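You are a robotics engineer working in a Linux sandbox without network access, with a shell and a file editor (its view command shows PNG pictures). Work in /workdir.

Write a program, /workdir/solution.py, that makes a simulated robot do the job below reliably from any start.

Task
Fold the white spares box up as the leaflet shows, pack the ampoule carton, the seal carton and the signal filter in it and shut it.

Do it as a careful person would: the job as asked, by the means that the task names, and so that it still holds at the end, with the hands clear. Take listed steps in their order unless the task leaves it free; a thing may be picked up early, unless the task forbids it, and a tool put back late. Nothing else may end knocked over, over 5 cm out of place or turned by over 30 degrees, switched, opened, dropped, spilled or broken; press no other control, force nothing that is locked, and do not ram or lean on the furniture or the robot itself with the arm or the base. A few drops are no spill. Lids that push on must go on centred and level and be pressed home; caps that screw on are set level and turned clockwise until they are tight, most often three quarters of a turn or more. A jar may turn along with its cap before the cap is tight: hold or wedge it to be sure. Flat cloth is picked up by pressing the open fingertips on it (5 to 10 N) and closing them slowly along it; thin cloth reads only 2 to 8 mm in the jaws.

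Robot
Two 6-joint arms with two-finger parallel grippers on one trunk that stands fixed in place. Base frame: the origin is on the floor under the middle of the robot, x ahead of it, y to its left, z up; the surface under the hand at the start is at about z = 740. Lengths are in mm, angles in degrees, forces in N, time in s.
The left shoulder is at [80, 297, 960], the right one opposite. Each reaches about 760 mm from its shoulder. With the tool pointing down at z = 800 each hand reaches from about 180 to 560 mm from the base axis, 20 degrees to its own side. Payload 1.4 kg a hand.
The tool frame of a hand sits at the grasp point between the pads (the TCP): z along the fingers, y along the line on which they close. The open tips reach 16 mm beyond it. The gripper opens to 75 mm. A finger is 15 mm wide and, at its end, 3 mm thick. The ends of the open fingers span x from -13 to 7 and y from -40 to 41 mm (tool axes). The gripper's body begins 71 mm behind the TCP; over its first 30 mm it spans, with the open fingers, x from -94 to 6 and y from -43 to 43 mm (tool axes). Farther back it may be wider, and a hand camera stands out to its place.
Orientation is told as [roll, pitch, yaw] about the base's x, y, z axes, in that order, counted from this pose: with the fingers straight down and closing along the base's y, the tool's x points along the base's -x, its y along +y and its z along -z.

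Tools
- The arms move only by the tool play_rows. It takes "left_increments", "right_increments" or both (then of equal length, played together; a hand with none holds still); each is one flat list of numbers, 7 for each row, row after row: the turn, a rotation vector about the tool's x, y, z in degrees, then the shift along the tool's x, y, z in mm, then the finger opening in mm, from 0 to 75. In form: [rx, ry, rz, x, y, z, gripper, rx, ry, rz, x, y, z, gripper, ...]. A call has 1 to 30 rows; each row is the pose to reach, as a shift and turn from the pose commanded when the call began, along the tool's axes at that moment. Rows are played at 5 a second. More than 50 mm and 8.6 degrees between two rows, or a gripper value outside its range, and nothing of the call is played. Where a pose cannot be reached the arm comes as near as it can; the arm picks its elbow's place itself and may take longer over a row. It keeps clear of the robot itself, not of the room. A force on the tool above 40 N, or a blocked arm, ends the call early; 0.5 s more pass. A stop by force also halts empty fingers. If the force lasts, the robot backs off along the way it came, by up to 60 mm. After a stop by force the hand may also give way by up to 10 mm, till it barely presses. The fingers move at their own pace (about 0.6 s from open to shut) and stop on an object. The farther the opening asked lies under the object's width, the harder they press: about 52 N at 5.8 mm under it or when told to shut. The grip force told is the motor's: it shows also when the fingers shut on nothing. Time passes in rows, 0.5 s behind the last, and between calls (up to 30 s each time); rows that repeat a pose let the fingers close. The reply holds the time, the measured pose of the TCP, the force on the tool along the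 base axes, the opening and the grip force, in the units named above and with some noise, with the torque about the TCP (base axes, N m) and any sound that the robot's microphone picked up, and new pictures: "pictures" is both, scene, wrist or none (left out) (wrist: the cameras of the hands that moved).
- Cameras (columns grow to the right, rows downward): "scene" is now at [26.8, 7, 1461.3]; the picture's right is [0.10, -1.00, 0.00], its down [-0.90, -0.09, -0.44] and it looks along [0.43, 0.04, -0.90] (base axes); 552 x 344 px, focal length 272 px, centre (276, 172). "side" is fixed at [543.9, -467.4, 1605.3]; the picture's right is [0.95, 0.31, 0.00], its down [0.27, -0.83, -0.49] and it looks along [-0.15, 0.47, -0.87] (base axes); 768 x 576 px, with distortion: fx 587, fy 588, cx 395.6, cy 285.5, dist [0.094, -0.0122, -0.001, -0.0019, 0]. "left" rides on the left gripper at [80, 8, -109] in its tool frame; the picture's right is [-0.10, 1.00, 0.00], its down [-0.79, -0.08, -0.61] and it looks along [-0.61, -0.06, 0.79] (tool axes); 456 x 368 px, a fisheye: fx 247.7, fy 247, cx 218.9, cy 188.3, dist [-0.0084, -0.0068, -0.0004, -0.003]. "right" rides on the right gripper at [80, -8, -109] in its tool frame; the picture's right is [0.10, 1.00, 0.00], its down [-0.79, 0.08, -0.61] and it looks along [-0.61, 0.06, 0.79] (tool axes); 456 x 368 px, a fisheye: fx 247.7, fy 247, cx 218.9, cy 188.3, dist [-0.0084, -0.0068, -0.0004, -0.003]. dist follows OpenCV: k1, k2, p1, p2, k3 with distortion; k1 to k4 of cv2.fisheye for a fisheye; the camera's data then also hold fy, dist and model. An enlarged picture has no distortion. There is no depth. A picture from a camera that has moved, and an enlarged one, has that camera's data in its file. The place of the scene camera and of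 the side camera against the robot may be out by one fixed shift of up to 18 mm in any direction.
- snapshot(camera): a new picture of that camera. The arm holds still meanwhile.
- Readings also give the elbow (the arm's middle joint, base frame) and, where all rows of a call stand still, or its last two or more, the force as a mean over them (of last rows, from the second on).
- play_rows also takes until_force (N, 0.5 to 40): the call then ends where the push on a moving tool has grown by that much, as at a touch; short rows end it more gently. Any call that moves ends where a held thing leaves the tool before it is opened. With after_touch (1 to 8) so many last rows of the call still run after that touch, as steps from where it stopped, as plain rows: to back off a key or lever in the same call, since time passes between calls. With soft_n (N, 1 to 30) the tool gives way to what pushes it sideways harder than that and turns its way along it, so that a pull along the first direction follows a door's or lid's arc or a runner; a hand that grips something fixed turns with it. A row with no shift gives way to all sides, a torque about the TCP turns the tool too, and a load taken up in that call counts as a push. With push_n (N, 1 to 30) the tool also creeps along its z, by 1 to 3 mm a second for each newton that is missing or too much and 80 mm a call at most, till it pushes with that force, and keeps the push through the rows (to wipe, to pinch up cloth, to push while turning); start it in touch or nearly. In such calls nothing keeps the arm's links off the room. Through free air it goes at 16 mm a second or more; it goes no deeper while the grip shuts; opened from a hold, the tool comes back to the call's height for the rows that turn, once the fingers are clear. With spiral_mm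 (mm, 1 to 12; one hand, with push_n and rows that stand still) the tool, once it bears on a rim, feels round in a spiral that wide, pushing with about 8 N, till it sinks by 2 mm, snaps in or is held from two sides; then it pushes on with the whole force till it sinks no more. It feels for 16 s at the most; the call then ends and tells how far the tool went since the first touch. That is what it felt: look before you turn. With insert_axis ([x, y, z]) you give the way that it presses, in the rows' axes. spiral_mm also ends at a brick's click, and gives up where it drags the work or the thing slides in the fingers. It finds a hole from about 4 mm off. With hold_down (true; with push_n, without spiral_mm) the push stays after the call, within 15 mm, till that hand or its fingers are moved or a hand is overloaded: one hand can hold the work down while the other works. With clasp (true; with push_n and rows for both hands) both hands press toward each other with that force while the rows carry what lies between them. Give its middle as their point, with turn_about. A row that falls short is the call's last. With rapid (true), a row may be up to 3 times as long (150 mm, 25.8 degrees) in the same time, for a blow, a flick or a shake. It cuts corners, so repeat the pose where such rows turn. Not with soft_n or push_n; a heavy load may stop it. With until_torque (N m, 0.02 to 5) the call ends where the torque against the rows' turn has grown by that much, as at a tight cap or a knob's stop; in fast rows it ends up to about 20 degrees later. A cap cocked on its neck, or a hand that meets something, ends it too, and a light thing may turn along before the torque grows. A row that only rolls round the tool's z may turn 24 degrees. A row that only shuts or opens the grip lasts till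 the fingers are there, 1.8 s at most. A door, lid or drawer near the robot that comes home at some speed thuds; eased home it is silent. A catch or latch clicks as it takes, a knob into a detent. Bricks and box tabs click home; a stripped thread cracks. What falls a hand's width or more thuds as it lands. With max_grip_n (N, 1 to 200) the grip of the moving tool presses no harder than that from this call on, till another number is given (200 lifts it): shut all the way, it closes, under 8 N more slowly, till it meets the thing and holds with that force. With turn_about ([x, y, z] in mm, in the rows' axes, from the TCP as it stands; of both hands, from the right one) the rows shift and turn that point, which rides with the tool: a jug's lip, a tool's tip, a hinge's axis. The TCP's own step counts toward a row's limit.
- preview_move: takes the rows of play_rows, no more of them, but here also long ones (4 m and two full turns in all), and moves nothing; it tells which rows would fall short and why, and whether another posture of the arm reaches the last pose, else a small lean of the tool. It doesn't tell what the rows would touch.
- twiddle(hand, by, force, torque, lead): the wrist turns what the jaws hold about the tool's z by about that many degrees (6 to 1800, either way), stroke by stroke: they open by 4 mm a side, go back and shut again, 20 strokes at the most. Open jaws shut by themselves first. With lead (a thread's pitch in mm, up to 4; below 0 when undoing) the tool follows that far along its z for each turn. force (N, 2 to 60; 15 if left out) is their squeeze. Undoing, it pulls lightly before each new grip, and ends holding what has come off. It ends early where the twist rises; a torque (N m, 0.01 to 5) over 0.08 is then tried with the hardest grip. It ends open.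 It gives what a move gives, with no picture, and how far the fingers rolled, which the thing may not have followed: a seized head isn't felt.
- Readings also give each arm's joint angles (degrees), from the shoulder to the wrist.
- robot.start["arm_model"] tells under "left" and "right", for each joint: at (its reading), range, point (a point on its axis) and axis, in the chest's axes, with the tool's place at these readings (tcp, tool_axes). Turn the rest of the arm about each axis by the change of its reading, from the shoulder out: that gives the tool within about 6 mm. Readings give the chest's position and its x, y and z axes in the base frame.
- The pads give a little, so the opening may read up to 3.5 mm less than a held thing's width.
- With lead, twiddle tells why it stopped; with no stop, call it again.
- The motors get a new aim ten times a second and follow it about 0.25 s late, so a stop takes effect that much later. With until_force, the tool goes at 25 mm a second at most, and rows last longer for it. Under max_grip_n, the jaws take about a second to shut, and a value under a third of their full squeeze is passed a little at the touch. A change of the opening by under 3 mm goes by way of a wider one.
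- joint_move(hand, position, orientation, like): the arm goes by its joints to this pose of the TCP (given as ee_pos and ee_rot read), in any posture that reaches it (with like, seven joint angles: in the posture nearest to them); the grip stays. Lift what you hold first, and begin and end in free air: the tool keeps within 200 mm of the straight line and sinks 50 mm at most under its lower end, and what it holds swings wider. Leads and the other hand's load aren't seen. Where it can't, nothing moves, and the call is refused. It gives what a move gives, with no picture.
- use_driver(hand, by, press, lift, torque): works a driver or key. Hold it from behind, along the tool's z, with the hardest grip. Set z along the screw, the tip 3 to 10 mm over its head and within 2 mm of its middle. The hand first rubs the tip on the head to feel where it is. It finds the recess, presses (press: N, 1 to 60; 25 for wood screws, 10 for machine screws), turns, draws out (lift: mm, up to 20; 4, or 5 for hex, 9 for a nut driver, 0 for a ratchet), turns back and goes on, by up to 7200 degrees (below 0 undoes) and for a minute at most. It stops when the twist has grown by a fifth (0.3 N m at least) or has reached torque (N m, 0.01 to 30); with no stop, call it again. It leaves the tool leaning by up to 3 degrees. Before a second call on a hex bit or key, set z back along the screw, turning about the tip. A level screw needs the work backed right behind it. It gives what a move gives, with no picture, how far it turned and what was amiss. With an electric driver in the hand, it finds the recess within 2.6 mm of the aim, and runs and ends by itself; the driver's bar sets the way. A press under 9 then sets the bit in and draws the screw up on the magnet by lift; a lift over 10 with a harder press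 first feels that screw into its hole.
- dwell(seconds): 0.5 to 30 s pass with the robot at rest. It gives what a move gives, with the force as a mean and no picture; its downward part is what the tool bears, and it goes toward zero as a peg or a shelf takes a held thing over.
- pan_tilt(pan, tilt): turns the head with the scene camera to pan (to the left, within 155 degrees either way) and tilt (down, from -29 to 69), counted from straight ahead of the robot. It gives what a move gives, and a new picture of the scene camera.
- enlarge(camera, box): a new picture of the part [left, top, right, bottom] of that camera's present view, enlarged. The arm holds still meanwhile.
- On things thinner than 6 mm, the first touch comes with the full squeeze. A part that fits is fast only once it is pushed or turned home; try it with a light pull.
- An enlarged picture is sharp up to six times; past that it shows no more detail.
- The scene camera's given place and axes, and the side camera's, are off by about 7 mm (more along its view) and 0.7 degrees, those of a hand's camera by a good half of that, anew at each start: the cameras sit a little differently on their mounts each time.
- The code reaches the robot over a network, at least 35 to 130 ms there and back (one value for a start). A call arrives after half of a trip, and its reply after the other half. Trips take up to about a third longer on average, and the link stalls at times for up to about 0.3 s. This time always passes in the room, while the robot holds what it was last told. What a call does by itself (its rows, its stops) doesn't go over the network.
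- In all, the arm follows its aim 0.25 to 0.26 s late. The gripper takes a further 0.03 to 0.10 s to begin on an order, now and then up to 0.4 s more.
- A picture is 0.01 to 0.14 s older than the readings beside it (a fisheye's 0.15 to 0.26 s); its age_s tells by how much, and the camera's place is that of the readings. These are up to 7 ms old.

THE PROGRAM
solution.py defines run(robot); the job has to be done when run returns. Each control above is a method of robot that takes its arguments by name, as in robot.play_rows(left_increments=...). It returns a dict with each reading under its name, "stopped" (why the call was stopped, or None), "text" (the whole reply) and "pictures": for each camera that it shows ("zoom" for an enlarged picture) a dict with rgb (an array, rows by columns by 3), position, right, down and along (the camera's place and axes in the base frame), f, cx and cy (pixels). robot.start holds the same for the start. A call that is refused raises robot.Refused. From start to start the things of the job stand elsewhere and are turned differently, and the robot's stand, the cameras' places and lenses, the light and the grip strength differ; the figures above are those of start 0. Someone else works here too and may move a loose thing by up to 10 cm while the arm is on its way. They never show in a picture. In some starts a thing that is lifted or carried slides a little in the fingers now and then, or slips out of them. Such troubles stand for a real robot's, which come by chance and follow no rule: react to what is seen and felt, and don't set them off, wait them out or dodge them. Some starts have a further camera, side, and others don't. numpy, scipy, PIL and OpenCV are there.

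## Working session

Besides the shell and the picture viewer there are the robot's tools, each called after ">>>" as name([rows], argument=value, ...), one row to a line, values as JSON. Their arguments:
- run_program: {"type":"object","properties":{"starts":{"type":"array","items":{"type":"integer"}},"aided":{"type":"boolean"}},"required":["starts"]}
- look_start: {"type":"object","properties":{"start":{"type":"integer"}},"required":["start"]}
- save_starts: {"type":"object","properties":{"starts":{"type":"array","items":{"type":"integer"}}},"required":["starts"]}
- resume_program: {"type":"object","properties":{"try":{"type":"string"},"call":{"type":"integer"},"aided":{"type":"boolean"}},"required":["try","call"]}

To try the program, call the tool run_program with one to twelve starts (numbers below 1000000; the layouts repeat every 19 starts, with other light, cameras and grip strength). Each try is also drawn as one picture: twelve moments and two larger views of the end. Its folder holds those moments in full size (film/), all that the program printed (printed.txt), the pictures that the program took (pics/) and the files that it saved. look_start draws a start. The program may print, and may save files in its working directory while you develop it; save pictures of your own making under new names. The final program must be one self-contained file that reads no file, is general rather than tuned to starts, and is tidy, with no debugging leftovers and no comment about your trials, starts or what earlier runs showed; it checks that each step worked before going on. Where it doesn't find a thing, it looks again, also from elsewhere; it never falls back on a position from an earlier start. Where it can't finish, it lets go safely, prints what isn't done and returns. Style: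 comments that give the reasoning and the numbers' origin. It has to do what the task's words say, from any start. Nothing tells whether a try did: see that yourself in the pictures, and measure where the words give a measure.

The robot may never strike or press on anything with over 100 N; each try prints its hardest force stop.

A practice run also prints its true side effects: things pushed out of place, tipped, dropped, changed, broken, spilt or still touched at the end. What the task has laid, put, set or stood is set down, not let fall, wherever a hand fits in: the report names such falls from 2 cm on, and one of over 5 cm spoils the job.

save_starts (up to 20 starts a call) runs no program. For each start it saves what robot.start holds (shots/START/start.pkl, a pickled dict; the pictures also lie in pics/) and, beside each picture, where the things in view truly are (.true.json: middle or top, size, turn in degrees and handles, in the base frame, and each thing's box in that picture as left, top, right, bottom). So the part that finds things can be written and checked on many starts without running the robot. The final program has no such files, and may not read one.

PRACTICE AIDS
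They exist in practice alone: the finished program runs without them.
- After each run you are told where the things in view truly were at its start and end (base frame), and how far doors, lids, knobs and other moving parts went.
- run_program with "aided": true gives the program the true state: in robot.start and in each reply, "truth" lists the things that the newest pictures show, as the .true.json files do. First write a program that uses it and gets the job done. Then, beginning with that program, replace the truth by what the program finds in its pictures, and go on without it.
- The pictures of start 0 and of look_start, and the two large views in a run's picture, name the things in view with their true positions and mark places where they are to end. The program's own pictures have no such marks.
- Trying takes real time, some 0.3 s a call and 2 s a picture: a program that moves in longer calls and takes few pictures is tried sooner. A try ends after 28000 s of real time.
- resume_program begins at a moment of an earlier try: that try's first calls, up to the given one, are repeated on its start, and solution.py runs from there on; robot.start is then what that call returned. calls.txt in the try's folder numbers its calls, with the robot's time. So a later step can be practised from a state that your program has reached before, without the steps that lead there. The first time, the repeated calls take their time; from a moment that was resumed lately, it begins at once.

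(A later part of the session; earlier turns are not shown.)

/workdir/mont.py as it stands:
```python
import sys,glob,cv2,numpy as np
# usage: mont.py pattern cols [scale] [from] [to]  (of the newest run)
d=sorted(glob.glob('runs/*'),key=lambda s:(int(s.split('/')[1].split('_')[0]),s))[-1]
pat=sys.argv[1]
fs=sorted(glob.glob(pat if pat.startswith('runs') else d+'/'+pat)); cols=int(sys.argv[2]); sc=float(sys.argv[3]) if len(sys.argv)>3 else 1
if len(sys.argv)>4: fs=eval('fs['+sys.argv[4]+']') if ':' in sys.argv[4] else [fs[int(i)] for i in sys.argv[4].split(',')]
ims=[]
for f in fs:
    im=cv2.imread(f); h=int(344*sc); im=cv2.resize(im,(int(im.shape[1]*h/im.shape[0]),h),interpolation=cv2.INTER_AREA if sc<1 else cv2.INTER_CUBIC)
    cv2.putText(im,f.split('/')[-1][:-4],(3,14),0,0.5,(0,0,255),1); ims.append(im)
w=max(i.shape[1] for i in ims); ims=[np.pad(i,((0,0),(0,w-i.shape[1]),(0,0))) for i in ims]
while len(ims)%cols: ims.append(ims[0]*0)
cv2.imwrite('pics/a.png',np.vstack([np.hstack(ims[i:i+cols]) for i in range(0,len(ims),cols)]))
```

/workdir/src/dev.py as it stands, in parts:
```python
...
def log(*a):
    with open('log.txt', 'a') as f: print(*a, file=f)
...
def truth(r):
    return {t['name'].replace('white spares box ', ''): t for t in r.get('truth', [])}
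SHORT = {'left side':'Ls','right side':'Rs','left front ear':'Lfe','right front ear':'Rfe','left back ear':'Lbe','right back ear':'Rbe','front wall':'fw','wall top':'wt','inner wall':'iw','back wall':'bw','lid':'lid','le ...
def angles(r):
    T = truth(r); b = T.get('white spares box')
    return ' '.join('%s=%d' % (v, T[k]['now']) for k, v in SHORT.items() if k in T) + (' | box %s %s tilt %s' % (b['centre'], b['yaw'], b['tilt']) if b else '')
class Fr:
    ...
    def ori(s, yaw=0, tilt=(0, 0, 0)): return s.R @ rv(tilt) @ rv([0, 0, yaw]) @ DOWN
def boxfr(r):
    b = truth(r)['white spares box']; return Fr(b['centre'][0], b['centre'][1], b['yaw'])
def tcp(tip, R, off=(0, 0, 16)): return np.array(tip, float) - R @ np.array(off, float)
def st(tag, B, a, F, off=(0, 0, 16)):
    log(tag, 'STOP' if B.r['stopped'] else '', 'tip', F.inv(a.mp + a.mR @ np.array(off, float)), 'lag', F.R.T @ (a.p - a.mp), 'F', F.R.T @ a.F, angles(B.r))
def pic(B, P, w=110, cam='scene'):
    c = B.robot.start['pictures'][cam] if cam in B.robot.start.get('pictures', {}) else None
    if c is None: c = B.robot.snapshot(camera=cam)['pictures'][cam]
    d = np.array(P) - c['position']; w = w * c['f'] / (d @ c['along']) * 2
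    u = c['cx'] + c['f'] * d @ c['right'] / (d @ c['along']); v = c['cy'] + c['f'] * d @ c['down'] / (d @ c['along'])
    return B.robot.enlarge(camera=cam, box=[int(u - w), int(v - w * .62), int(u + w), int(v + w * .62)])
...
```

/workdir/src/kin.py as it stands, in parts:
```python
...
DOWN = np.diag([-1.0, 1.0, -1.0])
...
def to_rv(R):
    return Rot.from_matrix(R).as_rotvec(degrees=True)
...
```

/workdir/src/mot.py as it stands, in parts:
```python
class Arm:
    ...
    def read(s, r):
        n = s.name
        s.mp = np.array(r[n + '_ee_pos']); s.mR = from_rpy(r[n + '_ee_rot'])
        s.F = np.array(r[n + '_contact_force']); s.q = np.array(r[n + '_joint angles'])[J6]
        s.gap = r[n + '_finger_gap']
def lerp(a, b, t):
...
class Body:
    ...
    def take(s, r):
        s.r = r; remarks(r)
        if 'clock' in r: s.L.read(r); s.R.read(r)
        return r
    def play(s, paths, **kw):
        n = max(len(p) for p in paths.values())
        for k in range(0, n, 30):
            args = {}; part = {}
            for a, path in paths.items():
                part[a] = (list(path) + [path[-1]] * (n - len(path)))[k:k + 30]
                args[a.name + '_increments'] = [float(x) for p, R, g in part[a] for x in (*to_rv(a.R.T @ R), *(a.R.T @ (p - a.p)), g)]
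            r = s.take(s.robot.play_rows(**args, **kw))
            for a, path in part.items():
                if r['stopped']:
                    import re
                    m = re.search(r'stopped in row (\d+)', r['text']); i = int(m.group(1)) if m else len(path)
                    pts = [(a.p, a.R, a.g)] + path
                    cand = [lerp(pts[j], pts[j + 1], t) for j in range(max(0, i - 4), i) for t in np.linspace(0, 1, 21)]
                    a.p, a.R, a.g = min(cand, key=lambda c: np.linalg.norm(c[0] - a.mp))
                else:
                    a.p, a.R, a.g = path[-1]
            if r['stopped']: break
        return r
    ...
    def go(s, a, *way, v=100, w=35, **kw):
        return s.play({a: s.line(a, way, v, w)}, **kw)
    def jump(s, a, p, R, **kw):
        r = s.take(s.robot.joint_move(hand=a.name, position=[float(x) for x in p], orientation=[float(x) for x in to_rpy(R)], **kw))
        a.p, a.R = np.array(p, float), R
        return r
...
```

View /workdir/pics/a.png

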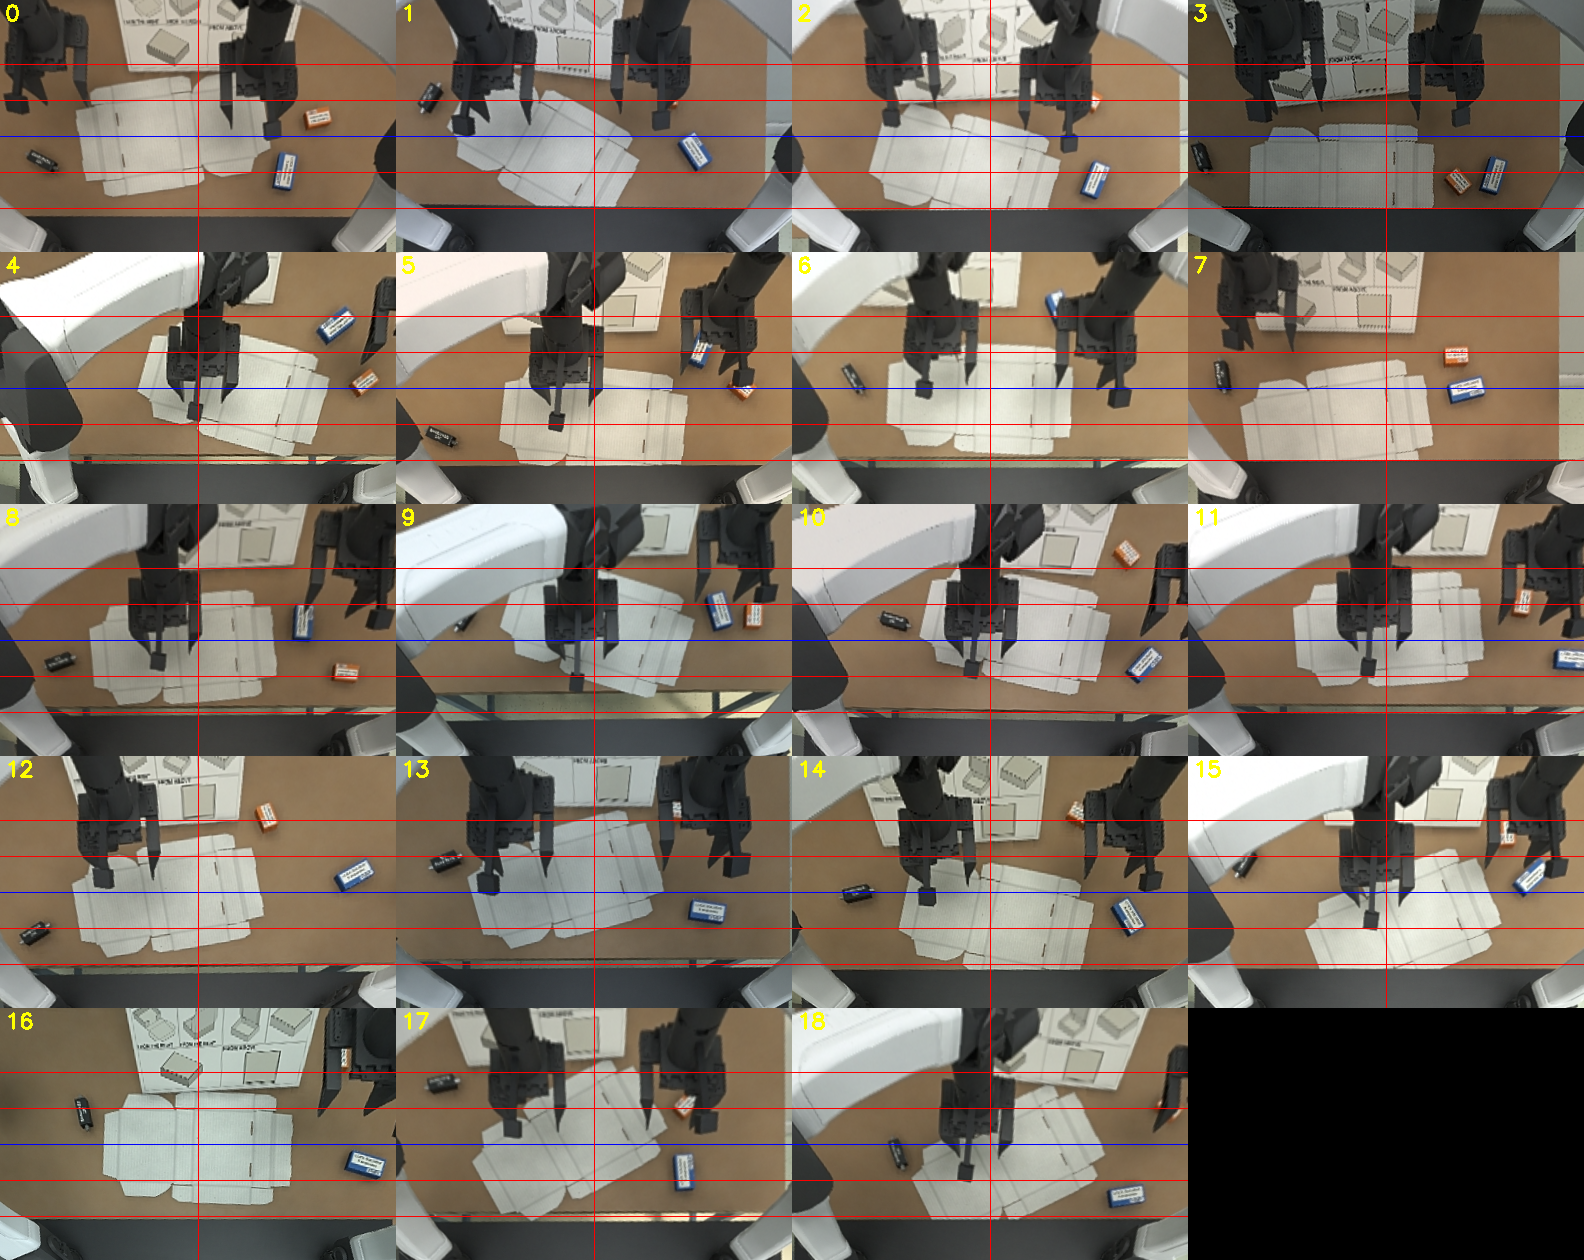

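```bash
cd /workdir
cat >> src/dev.py <<'EOF'
def prev(B, a, path):
    rows = [float(x) for p, R, g in path for x in (*to_rv(a.R.T @ R), *(a.R.T @ (np.array(p) - a.p)), g)]
    return B.robot.preview_move(**{a.name + '_increments': rows})['text']
EOF
cat > exp.py <<'EOF'
import re
def run(robot):
    B=Body(robot); L,R=B.L,B.R
    F=boxfr(B.r); G=Fr(0,0,0)
    B.jump(L,[330,450,900],DOWN); B.jump(R,[330,-100,850],DOWN)
    for y in (50,-100):
      for tilt in ((0,0,0),(0,15,0),(0,30,0),(0,-15,0),(30,0,0)):
        o=[]
        for yaw in (-45,0,45,90,135,170):
            Rt=G.ori(yaw,tilt)
            t=prev(B,R,[(tcp([330,y,840],Rt),Rt,30),(tcp([330,y,740],Rt),Rt,30),(tcp([60,y,740],Rt),Rt,30)])
            m=re.search(r'\(row (\d): (.*?); short by ([\d.]+) mm and ([\d.]+)',t)
            o.append('%d:%s'%(yaw,'ok' if not m else ('%d%s'%(60+float(m.group(3)),'B' if 'body' in m.group(2) else m.group(2)[:7]) if m.group(1)=='3' else 'x'+m.group(2)[:7])))
        log(y,tilt,*o)
    RL=F.ori(-30); RR=F.ori(90)
    B.go(R,(tcp(F(-125,-30,80),RR),RR,30))
    B.jump(L,tcp(F(0,190,80),RL),RL)
    B.go(L,(tcp(F(0,190,15),RL),RL,75)); B.go(L,(tcp(F(0,190,-22),RL),RL,75)); st('hold',B,L,F)
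    RR=F.ori(90,(0,-4,0)); sg=np.sign((RR[:,1])@F.R[:,0]); off=(0,-sg*3,16)
    B.go(R,(tcp(F(-162,0,20),RR,off),RR,60)); 
    off=(0,-sg*30,16); RR=F.ori(90,(0,-7,0))
    B.go(R,(tcp(F(-160,0,20),RR,off),RR,60)); st('above',B,R,F,off)
    B.go(R,(tcp(F(-160,0,-6),RR,off),RR,60),v=30); st('down',B,R,F,off)
    for u in (-152,-145,-139):
        B.go(R,(tcp(F(u,0,-4),RR,off),RR,60),v=20); st('in',B,R,F,off)
    for u,h in ((-139,2),(-139,8),(-137,14),(-134,20),(-125,25)):
        B.go(R,(tcp(F(u,0,h),RR,off),RR,60),v=20); st('up',B,R,F,off)
    B.take(pic(B,F(-100,0,20),70,'side')); log(angles(B.r))
EOF
./mk
```

```text
(no output)
```

>>> run_program(starts=[11], aided=true)

```text
start 11: the program ran to its end; ended at 25 s after 78 calls; force stops 0; side effects: kit lid is still touched; picture: runs/009_start11/film.png
truly, at the start (base frame, mm): white spares box middle [419.0, -66.0, 741.0], turned 4.0 degrees; ampoule carton middle [333.0, -492.0, 750.0], turned -94.0 degrees; white spares box inside top [419.0, -64.0, 743.0], turned 4.0 degrees; seal carton middle [483.0, -355.0, 750.0], turned 173.0 degrees; signal filter middle [631.0, 226.0, 750.0], turned -100.0 degrees; white spares box left back ear middle [286.0, 29.0, 741.0], turned to 0.0 degrees (shut 90.0, open 0.0); white spares box left side middle [294.0, -75.0, 741.0], turned to 0.0 degrees (shut 90.0, open 0.0); white spares box left lid wing middle [288.0, 134.0, 741.0], turned to 0.0 degrees (shut 90.0, open 0.0); white spares box left front ear middle [302.0, -183.0, 741.0], turned to -0.0 degrees (shut 90.0, open 0.0); white spares box back wall middle [411.0, 40.0, 741.0], turned to -0.0 degrees (shut 90.0, open 0.0); white spares box inner wall middle [431.0, -225.0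, 741.0], turned to -0.0 degrees (shut 90.0, open 0.0); white spares box wall top middle [429.0, -199.0, 741.0], turned to -0.0 degrees (shut 90.0, open 0.0); white spares box lid middle [403.0, 140.0, 741.0], turned to 0.0 degrees (shut 90.0, open 0.0); white spares box front wall middle [427.0, -171.0, 741.0], turned to -0.0 degrees (shut 90.0, open 0.0); white spares box lid flap middle [396.0, 236.0, 741.0], turned to 0.0 degrees (shut 90.0, open 0.0); white spares box right back ear middle [536.0, 49.0, 741.0], turned to 0.0 degrees (shut 90.0, open 0.0)
truly, at the end (base frame, mm): white spares box middle [419.0, -66.0, 742.0], turned 4.0 degrees; ampoule carton middle [333.0, -492.0, 750.0], turned -94.0 degrees; white spares box inside top [419.0, -64.0, 743.0], turned 4.0 degrees; seal carton middle [483.0, -355.0, 750.0], turned 173.0 degrees; signal filter middle [631.0, 226.0, 750.0], turned -100.0 degrees; white spares box lid middle [403.0, 140.0, 741.0], turned to 0.1 degrees (shut 90.0, open 0.0); white spares box left side middle [294.0, -76.0, 742.0], turned to 0.1 degrees (shut 90.0, open 0.0); white spares box back wall middle [411.0, 40.0, 741.0], turned to -0.1 degrees (shut 90.0, open 0.0); white spares box left back ear middle [286.0, 29.0, 742.0], turned to 0.0 degrees (shut 90.0, open 0.0); white spares box left front ear middle [302.0, -183.0, 742.0], turned to 0.0 degrees (shut 90.0, open 0.0); white spares box right lid wing middle [518.0, 152.0, 742.0], turned to 0.1 degrees (shut 90.0, open 0.0); white spares box lid flap middle [396.0, 236.0, 741.0], turned to 0.0 degrees (shut 90.0, open 0.0); white spares box left lid wing middle [288.0, 134.0, 742.0], turned to 0.1 degrees (shut 90.0, open 0.0); white spares box right back ear middle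 [536.0, 49.0, 742.0], turned to -0.0 degrees (shut 90.0, open 0.0); white spares box front wall middle [427.0, -171.0, 742.0], turned to 0.0 degrees (shut 90.0, open 0.0); white spares box wall top middle [429.0, -199.0, 742.0], turned to 0.0 degrees (shut 90.0, open 0.0)
truly, parts that move: white spares box left back ear turns from 90 (shut) to 0 (open) degrees: 0 at the start, 0 to 0 on the way, 0 at the end; white spares box left side turns from 90 (shut) to 0 (open) degrees: 0 at the start, 0 to 0.1 on the way, 0.1 at the end; white spares box left lid wing turns from 90 (shut) to 0 (open) degrees: 0 at the start, 0 to 0.1 on the way, 0.1 at the end; white spares box left front ear turns from 90 (shut) to 0 (open) degrees: -0 at the start, -0 to -0 on the way, 0 at the end; white spares box back wall turns from 90 (shut) to 0 (open) degrees: -0 at the start, -0.1 to -0 on the way, -0.1 at the end; white spares box inner wall turns from 90 (shut) to 0 (open) degrees: -0 at the start, -0 to -0 on the way, -0 at the end; white spares box wall top turns from 90 (shut) to 0 (open) degrees: -0 at the start, -0 to -0 on the way, 0 at the end; white spares box lid turns from 90 (shut) to 0 (open) degrees: 0 at the start, 0 to 0.1 on the way, 0.1 at the end
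```

```bash
cd /workdir; ./lg | cut -c1-190; python3 mont.py 'pics/*zoom.png' 1 1.0
```

```text
50 (0, 0, 0) -45:212B 0:171B 45:213B 90:228B 135:273B 170:268B
50 (0, 15, 0) -45:194B 0:xjoint 4 45:xjoint 4 90:xjoint 4 135:251B 170:246B
50 (0, 30, 0) -45:xjoint 4 0:xjoint 4 45:xjoint 4 90:xjoint 4 135:xjoint 4 170:xjoint 4
50 (0, -15, 0) -45:282B 0:299B 45:269B 90:247B 135:292B 170:288B
50 (30, 0, 0) -45:211B 0:265B 45:236B 90:228B 135:273B 170:268B
-100 (0, 0, 0) -45:212B 0:171B 45:213B 90:228B 135:273B 170:xjoint 6
-100 (0, 15, 0) -45:194B 0:157B 45:194B 90:208B 135:251B 170:xjoint 6
-100 (0, 30, 0) -45:178B 0:140B 45:178B 90:190B 135:224B 170:xjoint 6
-100 (0, -15, 0) -45:282B 0:299B 45:269B 90:247B 135:292B 170:xjoint 6
-100 (30, 0, 0) -45:211B 0:265B 45:236B 90:228B 135:273B 170:xjoint 6
hold  tip [  0.2 187.2   2.8] lag [ -0.2   2.8 -24.8] F [-1.5  1.9 11.6] Ls=0 Lfe=0 Lbe=0 Rbe=0 fw=0 wt=0 bw=0 lid=0 Lw=0 Rw=0 fl=0 | box [419.0, -66.0, 742.0] 4.0 tilt 0
above  tip [-161.2    0.4   21.4] lag [ 1.1 -0.2 -1.3] F [-1.5 -1.3  0.5] Ls=0 Lfe=0 Lbe=0 Rbe=0 fw=0 wt=0 bw=0 lid=0 Lw=0 Rw=0 fl=0 | box [419.0, -66.0, 742.0] 4.0 tilt 0
down  tip [-160.5    2.2    1.6] lag [ 0.4 -2.1 -7.5] F [-0.1  1.   7.2] Ls=0 Lfe=0 Lbe=0 Rbe=0 fw=0 wt=0 bw=0 lid=0 Lw=0 Rw=0 fl=0 | box [419.0, -66.0, 742.0] 4.0 tilt 0
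in  tip [-159.4    1.6    1.6] lag [ 6.9 -1.4 -5. ] F [-3.1 -0.8  3.5] Ls=0 Lfe=0 Lbe=0 Rbe=0 fw=0 wt=0 bw=0 lid=0 Lw=0 Rw=0 fl=0 | box [419.0, -66.0, 742.0] 4.0 tilt 0
in  tip [-155.7   -0.7    1.9] lag [10.   0.8 -4.9] F [-2.6 -1.2  2.3] Ls=0 Lfe=0 Lbe=0 Rbe=0 fw=0 wt=0 bw=0 lid=0 Lw=0 Rw=0 fl=0 | box [419.0, -66.0, 742.0] 4.0 tilt 0
in  tip [-153.5   -1.7    1.5] lag [13.5  1.7 -4.2] F [-3.4 -0.9  3.3] Ls=0 Lfe=0 Lbe=0 Rbe=0 fw=0 wt=0 bw=0 lid=0 Lw=0 Rw=0 fl=0 | box [419.0, -66.0, 742.0] 4.0 tilt 0
up  tip [-149.6   -2.     2.6] lag [9.8 2.1 0.5] F [-1.8 -0.2 -0.2] Ls=0 Lfe=0 Lbe=0 Rbe=0 fw=0 wt=0 bw=0 lid=0 Lw=0 Rw=0 fl=0 | box [419.0, -66.0, 742.0] 4.0 tilt 0
up  tip [-149.8   -1.9    3.4] lag [10.   2.   5.7] F [ 0.5  2.8 -3.1] Ls=0 Lfe=0 Lbe=0 Rbe=0 fw=0 wt=0 bw=0 lid=0 Lw=0 Rw=0 fl=0 | box [419.0, -66.0, 742.0] 4.0 tilt 0
up  tip [-141.6    1.3   11.4] lag [ 4.2 -1.1  3.1] F [-0.5  1.9 -0.7] Ls=0 Lfe=0 Lbe=0 Rbe=0 fw=0 wt=0 bw=0 lid=0 Lw=0 Rw=0 fl=0 | box [419.0, -66.0, 742.0] 4.0 tilt 0
up  tip [-137.9    1.4   17. ] lag [ 3.6 -1.2  3.5] F [ 1.   1.1 -2.7] Ls=0 Lfe=0 Lbe=0 Rbe=0 fw=0 wt=0 bw=0 lid=0 Lw=0 Rw=0 fl=0 | box [419.0, -66.0, 742.0] 4.0 tilt 0
up  tip [-127.4    2.6   23.6] lag [ 2.2 -2.3  1.7] F [-0.6 -0.4  0.5] Ls=0 Lfe=0 Lbe=0 Rbe=0 fw=0 wt=0 bw=0 lid=0 Lw=0 Rw=0 fl=0 | box [419.0, -66.0, 742.0] 4.0 tilt 0
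Ls=0 Lfe=0 Lbe=0 Rbe=0 fw=0 wt=0 bw=0 lid=0 Lw=0 Rw=0 fl=0 | box [419.0, -66.0, 742.0] 4.0 tilt 0
```

View /workdir/pics/a.png

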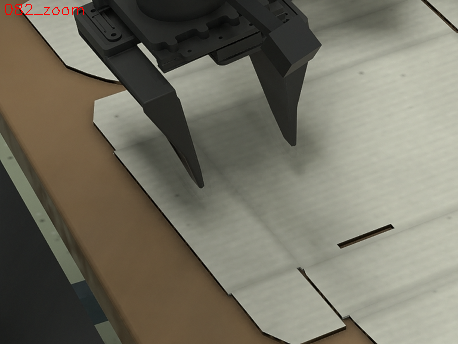

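```bash
cd /workdir
cat > exp.py <<'EOF'
def run(robot):
    B=Body(robot); L,R=B.L,B.R
    F=boxfr(B.r); G=Fr(0,0,0)
    B.jump(L,[330,300,900],DOWN); B.jump(R,[330,-200,850],DOWN)
    RL=F.ori(0,(-25,0,0)); RR=F.ori(90)
    B.go(R,(tcp(F(-125,-30,80),RR),RR,70))
    B.go(L,(tcp(F(40,30,80),RL),RL,0),(tcp(F(40,30,8),RL),RL,0)); B.go(L,(tcp(F(40,30,-45),RL),RL,0),v=40); st('hold',B,L,F)
    RR=F.ori(90,(0,-11,0)); sg=np.sign((RR[:,1])@F.R[:,0]); off=(0,-sg*35,16)
    for push in (22,36):
        B.go(R,(tcp(F(-160,0,20),RR,off),RR,70)); st('above',B,R,F,off)
        B.go(R,(tcp(F(-160,0,-4),RR,off),RR,70),v=30); st('down',B,R,F,off)
        for u in (-150+push/2,-150+push):
            B.go(R,(tcp(F(u,0,-4),RR,off),RR,70),v=20); st('in',B,R,F,off)
        B.take(pic(B,F(-150,0,5),25,'side'))
        for h in (3,9,15,22,30):
            B.go(R,(tcp(F(u,0,h),RR,off),RR,70),v=20); st('up',B,R,F,off)
        B.take(pic(B,F(-130,0,20),50,'side')); log(angles(B.r))
        if truth(B.r)['left side']['now']>10: break
EOF
./mk
```

```text
(no output)
```

>>> run_program(starts=[11], aided=true)

```text
start 11: the program ran to its end; ended at 34 s after 27 calls; force stops 0; side effects: kit is still touched; picture: runs/010_start11/film.png
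truly, at the start (base frame, mm): white spares box middle [419.0, -66.0, 741.0], turned 4.0 degrees; ampoule carton middle [333.0, -492.0, 750.0], turned -94.0 degrees; white spares box inside top [419.0, -64.0, 743.0], turned 4.0 degrees; seal carton middle [483.0, -355.0, 750.0], turned 173.0 degrees; signal filter middle [631.0, 226.0, 750.0], turned -100.0 degrees; white spares box left back ear middle [286.0, 29.0, 741.0], turned to 0.0 degrees (shut 90.0, open 0.0); white spares box left side middle [294.0, -75.0, 741.0], turned to 0.0 degrees (shut 90.0, open 0.0); white spares box left lid wing middle [288.0, 134.0, 741.0], turned to 0.0 degrees (shut 90.0, open 0.0); white spares box left front ear middle [302.0, -183.0, 741.0], turned to -0.0 degrees (shut 90.0, open 0.0); white spares box back wall middle [411.0, 40.0, 741.0], turned to -0.0 degrees (shut 90.0, open 0.0); white spares box inner wall middle [431.0, -225.0, 741.0], turned to -0.0 degrees (shut 90.0, open 0.0); white spares box wall top middle [429.0, -199.0, 741.0], turned to -0.0 degrees (shut 90.0, open 0.0); white spares box lid middle [403.0, 140.0, 741.0], turned to 0.0 degrees (shut 90.0, open 0.0); white spares box front wall middle [427.0, -171.0, 741.0], turned to -0.0 degrees (shut 90.0, open 0.0); white spares box lid flap middle [396.0, 236.0, 741.0], turned to 0.0 degrees (shut 90.0, open 0.0); white spares box right back ear middle [536.0, 49.0, 741.0], turned to 0.0 degrees (shut 90.0, open 0.0)
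truly, at the end (base frame, mm): white spares box middle [432.0, -81.0, 741.0], turned 5.0 degrees; ampoule carton middle [333.0, -492.0, 750.0], turned -94.0 degrees; white spares box inside top [432.0, -79.0, 743.0], turned 5.0 degrees; seal carton middle [483.0, -355.0, 750.0], turned 173.0 degrees; signal filter middle [631.0, 226.0, 750.0], turned -100.0 degrees; white spares box left side middle [307.0, -91.0, 742.0], turned to 1.1 degrees (shut 90.0, open 0.0); white spares box back wall middle [423.0, 25.0, 741.0], turned to 0.0 degrees (shut 90.0, open 0.0); white spares box right side middle [557.0, -70.0, 742.0], turned to 0.1 degrees (shut 90.0, open 0.0); white spares box left back ear middle [298.0, 14.0, 742.0], turned to 0.1 degrees (shut 90.0, open 0.0); white spares box right back ear middle [548.0, 35.0, 742.0], turned to 0.1 degrees (shut 90.0, open 0.0); white spares box left front ear middle [316.0, -198.0, 742.0], turned to -0.0 degrees (shut 90.0, open 0.0); white spares box front wall middle [441.0, -186.0, 742.0], turned to 0.1 degrees (shut 90.0, open 0.0); white spares box right front ear middle [566.0, -177.0, 742.0], turned to -0.0 degrees (shut 90.0, open 0.0); white spares box lid middle [415.0, 125.0, 742.0], turned to -0.0 degrees (shut 90.0, open 0.0); white spares box wall top middle [443.0, -213.0, 742.0], turned to -0.0 degrees (shut 90.0, open 0.0); white spares box right lid wing middle [530.0, 138.0, 742.0], turned to 0.0 degrees (shut 90.0, open 0.0)
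truly, parts that move: white spares box left back ear turns from 90 (shut) to 0 (open) degrees: 0 at the start, 0 to 0.1 on the way, 0.1 at the end; white spares box left side turns from 90 (shut) to 0 (open) degrees: 0 at the start, 0 to 1.1 on the way, 1.1 at the end; white spares box left lid wing turns from 90 (shut) to 0 (open) degrees: 0 at the start, 0 to 0 on the way, 0 at the end; white spares box left front ear turns from 90 (shut) to 0 (open) degrees: -0 at the start, -0 to -0 on the way, -0 at the end; white spares box back wall turns from 90 (shut) to 0 (open) degrees: -0 at the start, -0 to -0 on the way, 0 at the end; white spares box inner wall turns from 90 (shut) to 0 (open) degrees: -0 at the start, -0 to -0 on the way, -0 at the end; white spares box wall top turns from 90 (shut) to 0 (open) degrees: -0 at the start, -0 to -0 on the way, -0 at the end; white spares box lid turns from 90 (shut) to 0 (open) degrees: 0 at the start, 0 to 0 on the way, -0 at the end
```

```bash
cd /workdir; ./lg | sed -E 's/ [A-Za-z]+=0//g' | cut -c1-190; python3 mont.py 'pics/*zoom.png' 2 1.0
```

```text
hold  tip [49.6 19.5  2.7] lag [ -9.5   9.5 -47.2] F [-2.9  4.4 13.2] | box [426.0, -76.0, 741.0] 4.0 tilt 0
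above  tip [-159.4    0.1   21.6] lag [-0.7 -0.  -1.5] F [-1.9 -3.4  1.5] | box [426.0, -77.0, 741.0] 4.0 tilt 0
down  tip [-158.7    0.     1.9] lag [-1.3  0.1 -5.9] F [-1.7 -0.2  8.4] | box [426.0, -77.0, 741.0] 4.0 tilt 0
in  tip [-157.4   -1.2    1.6] lag [17.1  1.1 -3.7] F [-5.3  0.1  6.3] | box [426.0, -77.0, 741.0] 4.0 tilt 0
in  tip [-156.5   -1.4    1.3] lag [26.4  1.3 -2.1] F [-6.4  0.1  6.7] | box [426.0, -77.0, 741.0] 4.0 tilt 0
up  tip [-142.8   -3.3    3.1] lag [13.6  3.4  1.6] F [-0.7  1.1 -0.5] | box [426.0, -77.0, 741.0] 4.0 tilt 0
up  tip [-142.6   -3.4    3.4] lag [13.4  3.5  7.3] F [-1.9  0.5 -1. ] | box [426.0, -77.0, 741.0] 4.0 tilt 0
up  tip [-133.8    0.1   12.4] lag [5.4 0.1 3.3] F [ 1.7  3.1 -1.8] | box [426.0, -77.0, 741.0] 4.0 tilt 0
up  tip [-132.     1.5   18.4] lag [ 3.7 -1.2  4.1] F [-0.2 -0.2 -1. ] | box [426.0, -77.0, 741.0] 4.0 tilt 0
up  tip [-131.9    0.8   26.1] lag [ 3.6 -0.6  4.4] F [-0.5  0.1 -1.4] | box [426.0, -77.0, 741.0] 4.0 tilt 0
Ls=0 | box [426.0, -77.0, 741.0] 4.0 tilt 0
above  tip [-161.4   -0.3   18.6] lag [1.2 0.1 1.6] F [ 0.7 -0.2  0.3] | box [426.0, -77.0, 741.0] 4.0 tilt 0
down  tip [-160.3    1.7    1.6] lag [ 0.3 -1.7 -5.6] F [0.4 0.4 9.3] | box [426.0, -77.0, 741.0] 4.0 tilt 0
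in  tip [-157.4   -0.3    1.5] lag [23.6  0.2 -2.7] F [-5.9  1.   5.8] | box [426.0, -77.0, 741.0] 4.0 tilt 0
in  tip [-153.3   -1.4    1.4] lag [36.5  1.4 -0.9] F [-5.5  1.3  4.7] | box [426.0, -77.0, 741.0] 4.0 tilt 0
up  tip [-137.8   -7.     2.6] lag [22.   6.8  3.1] F [-3.5 -0.9  1.5] | box [431.0, -80.0, 741.0] 5.0 tilt 0
up  tip [-136.8   -7.3    3.1] lag [21.   7.   8.6] F [-2.9  0.4 -0.5] | box [432.0, -80.0, 741.0] 5.0 tilt 0
up  tip [-132.9   -8.1    7.2] lag [17.6  7.6  9.8] F [-1.   0.1 -1. ] Ls=1 | box [432.0, -80.0, 741.0] 5.0 tilt 0
up  tip [-121.7   -2.4   16.3] lag [7.1 2.2 6.6] F [ 0.5  1.9 -0.8] Ls=1 | box [432.0, -81.0, 741.0] 5.0 tilt 0
up  tip [-125.6   -6.3   22.7] lag [10.7  5.7  8.6] F [-0.6  0.2 -1.6] Ls=1 | box [432.0, -81.0, 741.0] 5.0 tilt 0
Ls=1 | box [432.0, -81.0, 741.0] 5.0 tilt 0
```

View /workdir/pics/a.png

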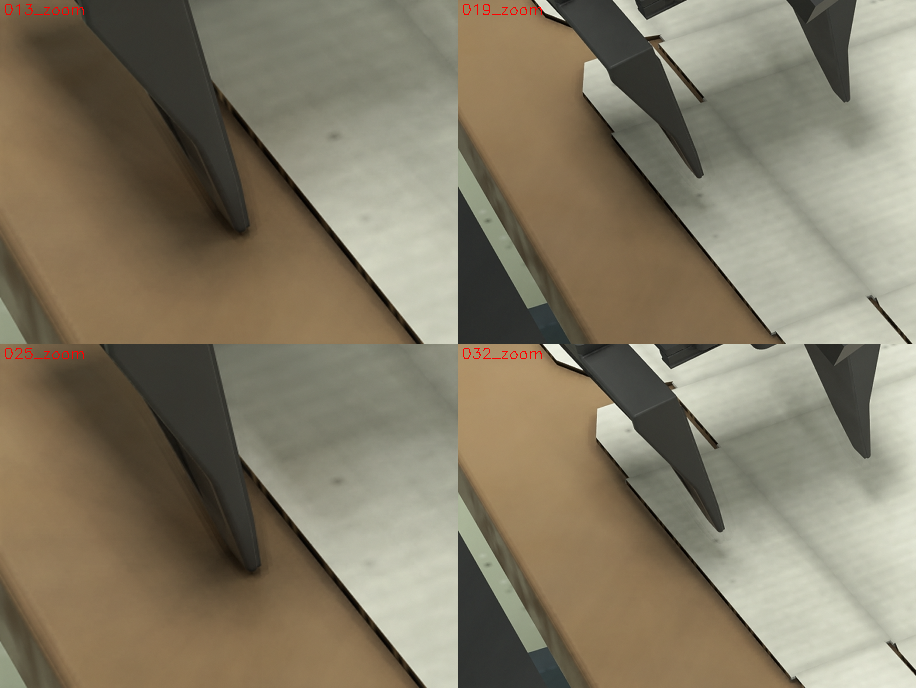

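```bash
cd /workdir
python3 - <<'EOF'
s=open('src/mot.py').read()
s=s.replace("s.gap = r[n + '_finger_gap']","s.gap = r[n + '_finger_gap']; s.T = np.array(r[n + '_ft_torque']); s.grip = r[n + '_grasp_force']")
s=s.replace("            if r['stopped']: break","            record(s)\n            if r['stopped']: break")
open('src/mot.py','w').write(s)
s=open('src/dev.py').read()
s=s.replace("'F', F.R.T @ a.F, angles(B.r))","'F', F.R.T @ a.F, 'T', F.R.T @ a.T * 10, 'rot', F.R.T @ to_rv(a.R @ a.mR.T), 'g', a.gap, a.grip, angles(B.r))")
s=s.replace("for k, v in SHORT.items() if k in T)","for k, v in SHORT.items() if k in T and abs(T[k]['now']) >= 1)").replace("' | box %s %s tilt %s' % (b['centre'], b['yaw'], b['tilt'])","' | %d %d %d y%d t%d' % (*b['centre'], b['yaw'], b['tilt'])")
s+='''
def record(B):
    import pickle
    with open('rec.pkl', 'ab') as f:
        pickle.dump({a.name: dict(p=a.p, R=a.R, mp=a.mp, mR=a.mR, q=a.q, F=a.F, T=a.T, gap=a.gap) for a in (B.L, B.R)} | {'truth': B.r.get('truth'), 'stopped': B.r['stopped']}, f)
'''
open('src/dev.py','w').write(s)
EOF
cat > exp.py <<'EOF'
def run(robot):
    B=Body(robot); L,R=B.L,B.R
    F=boxfr(B.r); G=Fr(0,0,0)
    B.jump(L,[330,400,900],DOWN); B.jump(R,[330,-200,850],DOWN)
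    def pose(u,h,lean,g):   # inner finger's pad at u,h
        Rt=F.ori(90,(0,lean,0)); sg=np.sign(Rt[:,1]@F.R[:,0])
        return (tcp(F(u,0,h),Rt,(0,sg*g/2,16)),Rt,g)
    def s(tag): st(tag,B,R,F,(0,np.sign(R.mR[:,1]@F.R[:,0])*R.gap/2,16))
    B.go(R,pose(-82,60,0,75),pose(-82,12,-2,75)); s('above')
    B.go(R,pose(-82,-5,-2,75),v=20); s('down')
    B.go(R,pose(-82,-20,-2,75),v=20); s('down')
    B.take(pic(B,F(-120,0,5),35,'side'))
    for g in (71,67,63):
        B.go(R,pose(-82-(75-g)/2,-20,-2,g),pose(-82-(75-g)/2,-20,-2,g)); s('shut')
    B.take(pic(B,F(-120,0,5),35,'side'))
    for lean,g in ((3,63),(8,62),(13,62),(18,61),(24,58)):
        B.go(R,pose(-88,-20,lean,g),w=10); s('roll')
    B.take(pic(B,F(-120,0,5),35,'side'))
    B.go(R,pose(-88,-20,24,75),pose(-88,0,24,75)); s('open')
    B.take(pic(B,F(-120,0,5),50,'side'))
EOF
./mk
```

```text
(no output)
```

>>> run_program(starts=[11], aided=true)

```text
start 11: the program ran to its end; ended at 20 s after 18 calls; force stops 0; side effects: kit is still touched; picture: runs/011_start11/film.png
truly, at the start (base frame, mm): white spares box middle [419.0, -66.0, 741.0], turned 4.0 degrees; ampoule carton middle [333.0, -492.0, 750.0], turned -94.0 degrees; white spares box inside top [419.0, -64.0, 743.0], turned 4.0 degrees; seal carton middle [483.0, -355.0, 750.0], turned 173.0 degrees; signal filter middle [631.0, 226.0, 750.0], turned -100.0 degrees; white spares box left back ear middle [286.0, 29.0, 741.0], turned to 0.0 degrees (shut 90.0, open 0.0); white spares box left side middle [294.0, -75.0, 741.0], turned to 0.0 degrees (shut 90.0, open 0.0); white spares box left lid wing middle [288.0, 134.0, 741.0], turned to 0.0 degrees (shut 90.0, open 0.0); white spares box left front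 ear middle [302.0, -183.0, 741.0], turned to -0.0 degrees (shut 90.0, open 0.0); white spares box back wall middle [411.0, 40.0, 741.0], turned to -0.0 degrees (shut 90.0, open 0.0); white spares box inner wall middle [431.0, -225.0, 741.0], turned to -0.0 degrees (shut 90.0, open 0.0); white spares box wall top middle [429.0, -199.0, 741.0], turned to -0.0 degrees (shut 90.0, open 0.0); white spares box lid middle [403.0, 140.0, 741.0], turned to 0.0 degrees (shut 90.0, open 0.0); white spares box front wall middle [427.0, -171.0, 741.0], turned to -0.0 degrees (shut 90.0, open 0.0); white spares box lid flap middle [396.0, 236.0, 741.0], turned to 0.0 degrees (shut 90.0, open 0.0); white spares box right back ear middle [536.0, 49.0, 741.0], turned to 0.0 degrees (shut 90.0, open 0.0)
truly, at the end (base frame, mm): white spares box middle [417.0, -66.0, 741.0], turned 4.0 degrees; ampoule carton middle [333.0, -492.0, 750.0], turned -94.0 degrees; white spares box inside top [417.0, -64.0, 743.0], turned 4.0 degrees; seal carton middle [483.0, -355.0, 750.0], turned 173.0 degrees; signal filter middle [631.0, 226.0, 750.0], turned -100.0 degrees; white spares box left side middle [292.0, -75.0, 742.0], turned to 0.6 degrees (shut 90.0, open 0.0); white spares box left front ear middle [300.0, -182.0, 742.0], turned to -0.0 degrees (shut 90.0, open 0.0); white spares box left back ear middle [284.0, 30.0, 742.0], turned to 0.0 degrees (shut 90.0, open 0.0); white spares box front wall middle [425.0, -171.0, 742.0], turned to 0.1 degrees (shut 90.0, open 0.0); white spares box back wall middle [410.0, 40.0, 741.0], turned to 0.0 degrees (shut 90.0, open 0.0); white spares box wall top middle [427.0, -199.0, 742.0], turned to -0.0 degrees (shut 90.0, open 0.0); white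 spares box inner wall middle [429.0, -226.0, 742.0], turned to -0.0 degrees (shut 90.0, open 0.0); white spares box left lid wing middle [287.0, 134.0, 742.0], turned to 0.0 degrees (shut 90.0, open 0.0); white spares box lid flap middle [395.0, 236.0, 742.0], turned to 0.0 degrees (shut 90.0, open 0.0); white spares box lid middle [402.0, 140.0, 742.0], turned to -0.0 degrees (shut 90.0, open 0.0); white spares box right side middle [543.0, -57.0, 742.0], turned to 0.0 degrees (shut 90.0, open 0.0)
truly, parts that move: white spares box left back ear turns from 90 (shut) to 0 (open) degrees: 0 at the start, 0 to 0 on the way, 0 at the end; white spares box left side turns from 90 (shut) to 0 (open) degrees: 0 at the start, 0 to 5.2 on the way, 0.6 at the end; white spares box left lid wing turns from 90 (shut) to 0 (open) degrees: 0 at the start, 0 to 0 on the way, 0 at the end; white spares box left front ear turns from 90 (shut) to 0 (open) degrees: -0 at the start, -0 to -0 on the way, -0 at the end; white spares box back wall turns from 90 (shut) to 0 (open) degrees: -0 at the start, -0 to 0.1 on the way, 0 at the end; white spares box inner wall turns from 90 (shut) to 0 (open) degrees: -0 at the start, -0 to -0 on the way, -0 at the end; white spares box wall top turns from 90 (shut) to 0 (open) degrees: -0 at the start, -0 to -0 on the way, -0 at the end; white spares box lid turns from 90 (shut) to 0 (open) degrees: 0 at the start, -0.1 to 0 on the way, -0 at the end
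```

```bash
cd /workdir; ./lg | cut -c1-190; python3 mont.py 'pics/*zoom.png' 2 1.0
```

```text
above  tip [-82.1  -0.   13.9] lag [ 0.1 -0.1 -1.9] F [ 0.3 -0.4  2.7] T [-0.7  1.  -0.1] rot [-0.2 -0.1  0.2] g 74.9 0.1  | 419 -66 741 y4 t0
down  tip [-82.2   0.6   3.9] lag [ 0.1 -0.7 -8.9] F [-2.9 -0.4  5.2] T [ 0.7 -1.2 -0.2] rot [-0.1  0.   0.2] g 74.8 0.1  | 419 -66 741 y4 t0
down  tip [-82.   -0.4   3. ] lag [ -0.1   0.1 -23. ] F [-3.7 -1.9 16.3] T [ 1.5  1.4 -0.5] rot [ 0.1 -0.   0.3] g 74.8 0.0  | 419 -66 741 y4 t0
shut  tip [-83.6  -0.3   3.2] lag [ -0.2  -0.1 -23.1] F [-2.6 -0.6 14.5] T [0.9 2.3 0.1] rot [ 0.5 -0.   0.3] g 71.4 2.8  | 418 -66 741 y4 t0
shut  tip [-84.8  -0.1   3.2] lag [ -0.7  -0.1 -23.1] F [-2.  -1.  16.3] T [ 1.7  2.5 -0.2] rot [0.5 0.2 0.2] g 67.9 3.9  | 417 -66 741 y4 t0
shut  tip [-87.3  -0.2   3.1] lag [ -0.2  -0.2 -23. ] F [-3.2 -0.6 15. ] T [ 1.4  1.1 -0.5] rot [0.7 0.2 0.3] g 64.0 6.3  | 418 -66 741 y4 t0
roll  tip [-87.5  -0.1   2.8] lag [  0.4  -0.4 -22.1] F [-5.6 -0.2 12. ] T [ 0.4 -5.   0.2] rot [1.4 1.3 0.1] g 64.1 5.7 Ls=5 | 418 -66 741 y4 t0
roll  tip [-87.7  -0.3   3.1] lag [ -0.5  -0.2 -22.6] F [-4.3 -0.5 12. ] T [ 0.7 -4.5 -0.5] rot [1.1 0.7 0.2] g 61.1 0.1  | 418 -66 741 y4 t0
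roll  tip [-87.6  -0.3   3.2] lag [ -0.6  -0.3 -22.9] F [-3.2 -0.6 11.7] T [ 0.2 -2.9 -0.2] rot [0.8 0.4 0.6] g 61.1 0.1  | 418 -66 741 y4 t0
roll  tip [-87.9  -0.6   3.5] lag [  0.    0.1 -23.5] F [-5.  -1.2 12.6] T [ 0.  -3.7  0. ] rot [0.7 0.2 0.5] g 61.1 0.1  | 418 -66 741 y4 t0
roll  tip [-88.9  -0.8   4. ] lag [  0.9   0.4 -24. ] F [-1.6 -0.9 10.2] T [ 0.2 -2.4  0.1] rot [0.7 0.1 0.3] g 58.0 0.0  | 417 -66 741 y4 t0
open  tip [-90.4  -0.    6.3] lag [ 1.8 -0.4 -6.6] F [3.1 0.9 1.3] T [ 0.4 -1.   0.1] rot [ 0.6 -0.9  0.2] g 74.7 0.0  | 417 -66 741 y4 t0
```

View /workdir/pics/a.png

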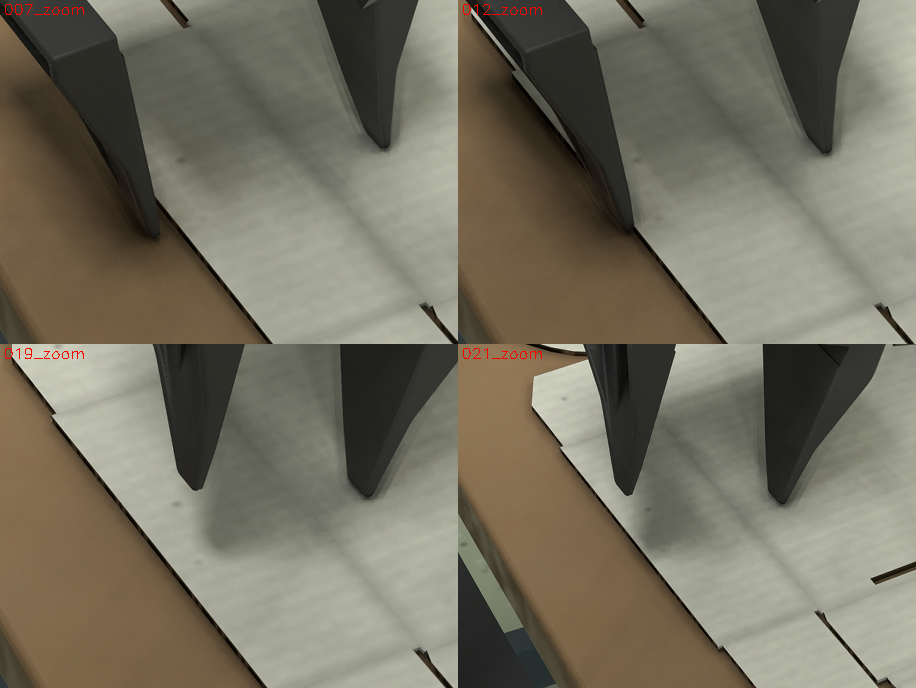

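```bash
cd /workdir; cat > exp.py <<'EOF'
def run(robot):
    B=Body(robot); L,R=B.L,B.R
    F=boxfr(B.r); G=Fr(0,0,0)
    B.jump(L,[330,400,900],DOWN); B.jump(R,[330,-200,850],DOWN)
    def pose(u,h,lean,g,cmd=None):   # inner finger's pad at u,h
        Rt=F.ori(90,(0,lean,0)); sg=np.sign(Rt[:,1]@F.R[:,0])
        return (tcp(F(u,0,h),Rt,(0,sg*g/2,16)),Rt,g if cmd is None else cmd)
    def s(tag): st(tag,B,R,F,(0,np.sign(R.mR[:,1]@F.R[:,0])*R.gap/2,16))
    B.go(R,pose(-82,60,0,75),pose(-82,12,-1,75)); 
    B.go(R,pose(-82,-26,-1,75),v=20); s('down')
    B.go(R,pose(-87,-26,-1,65,0),max_grip_n=8); s('shut')
    for lean in (3,8,13,18,24,30):
        B.go(R,pose(-87,-26,lean,R.gap,0),w=10); s('roll')
    B.take(pic(B,F(-120,0,5),45,'side'))
    B.go(R,pose(-87,-26,30,R.gap,0),max_grip_n=20); s('shut')
    B.take(pic(B,F(-120,0,5),45,'side'))
    B.go(R,pose(-87,-26,30,R.gap,75)); s('open')
    B.take(robot.dwell(seconds=5)); s('dwell')
    B.take(pic(B,F(-120,0,5),50,'side'))
EOF
./mk
```

```text
(no output)
```

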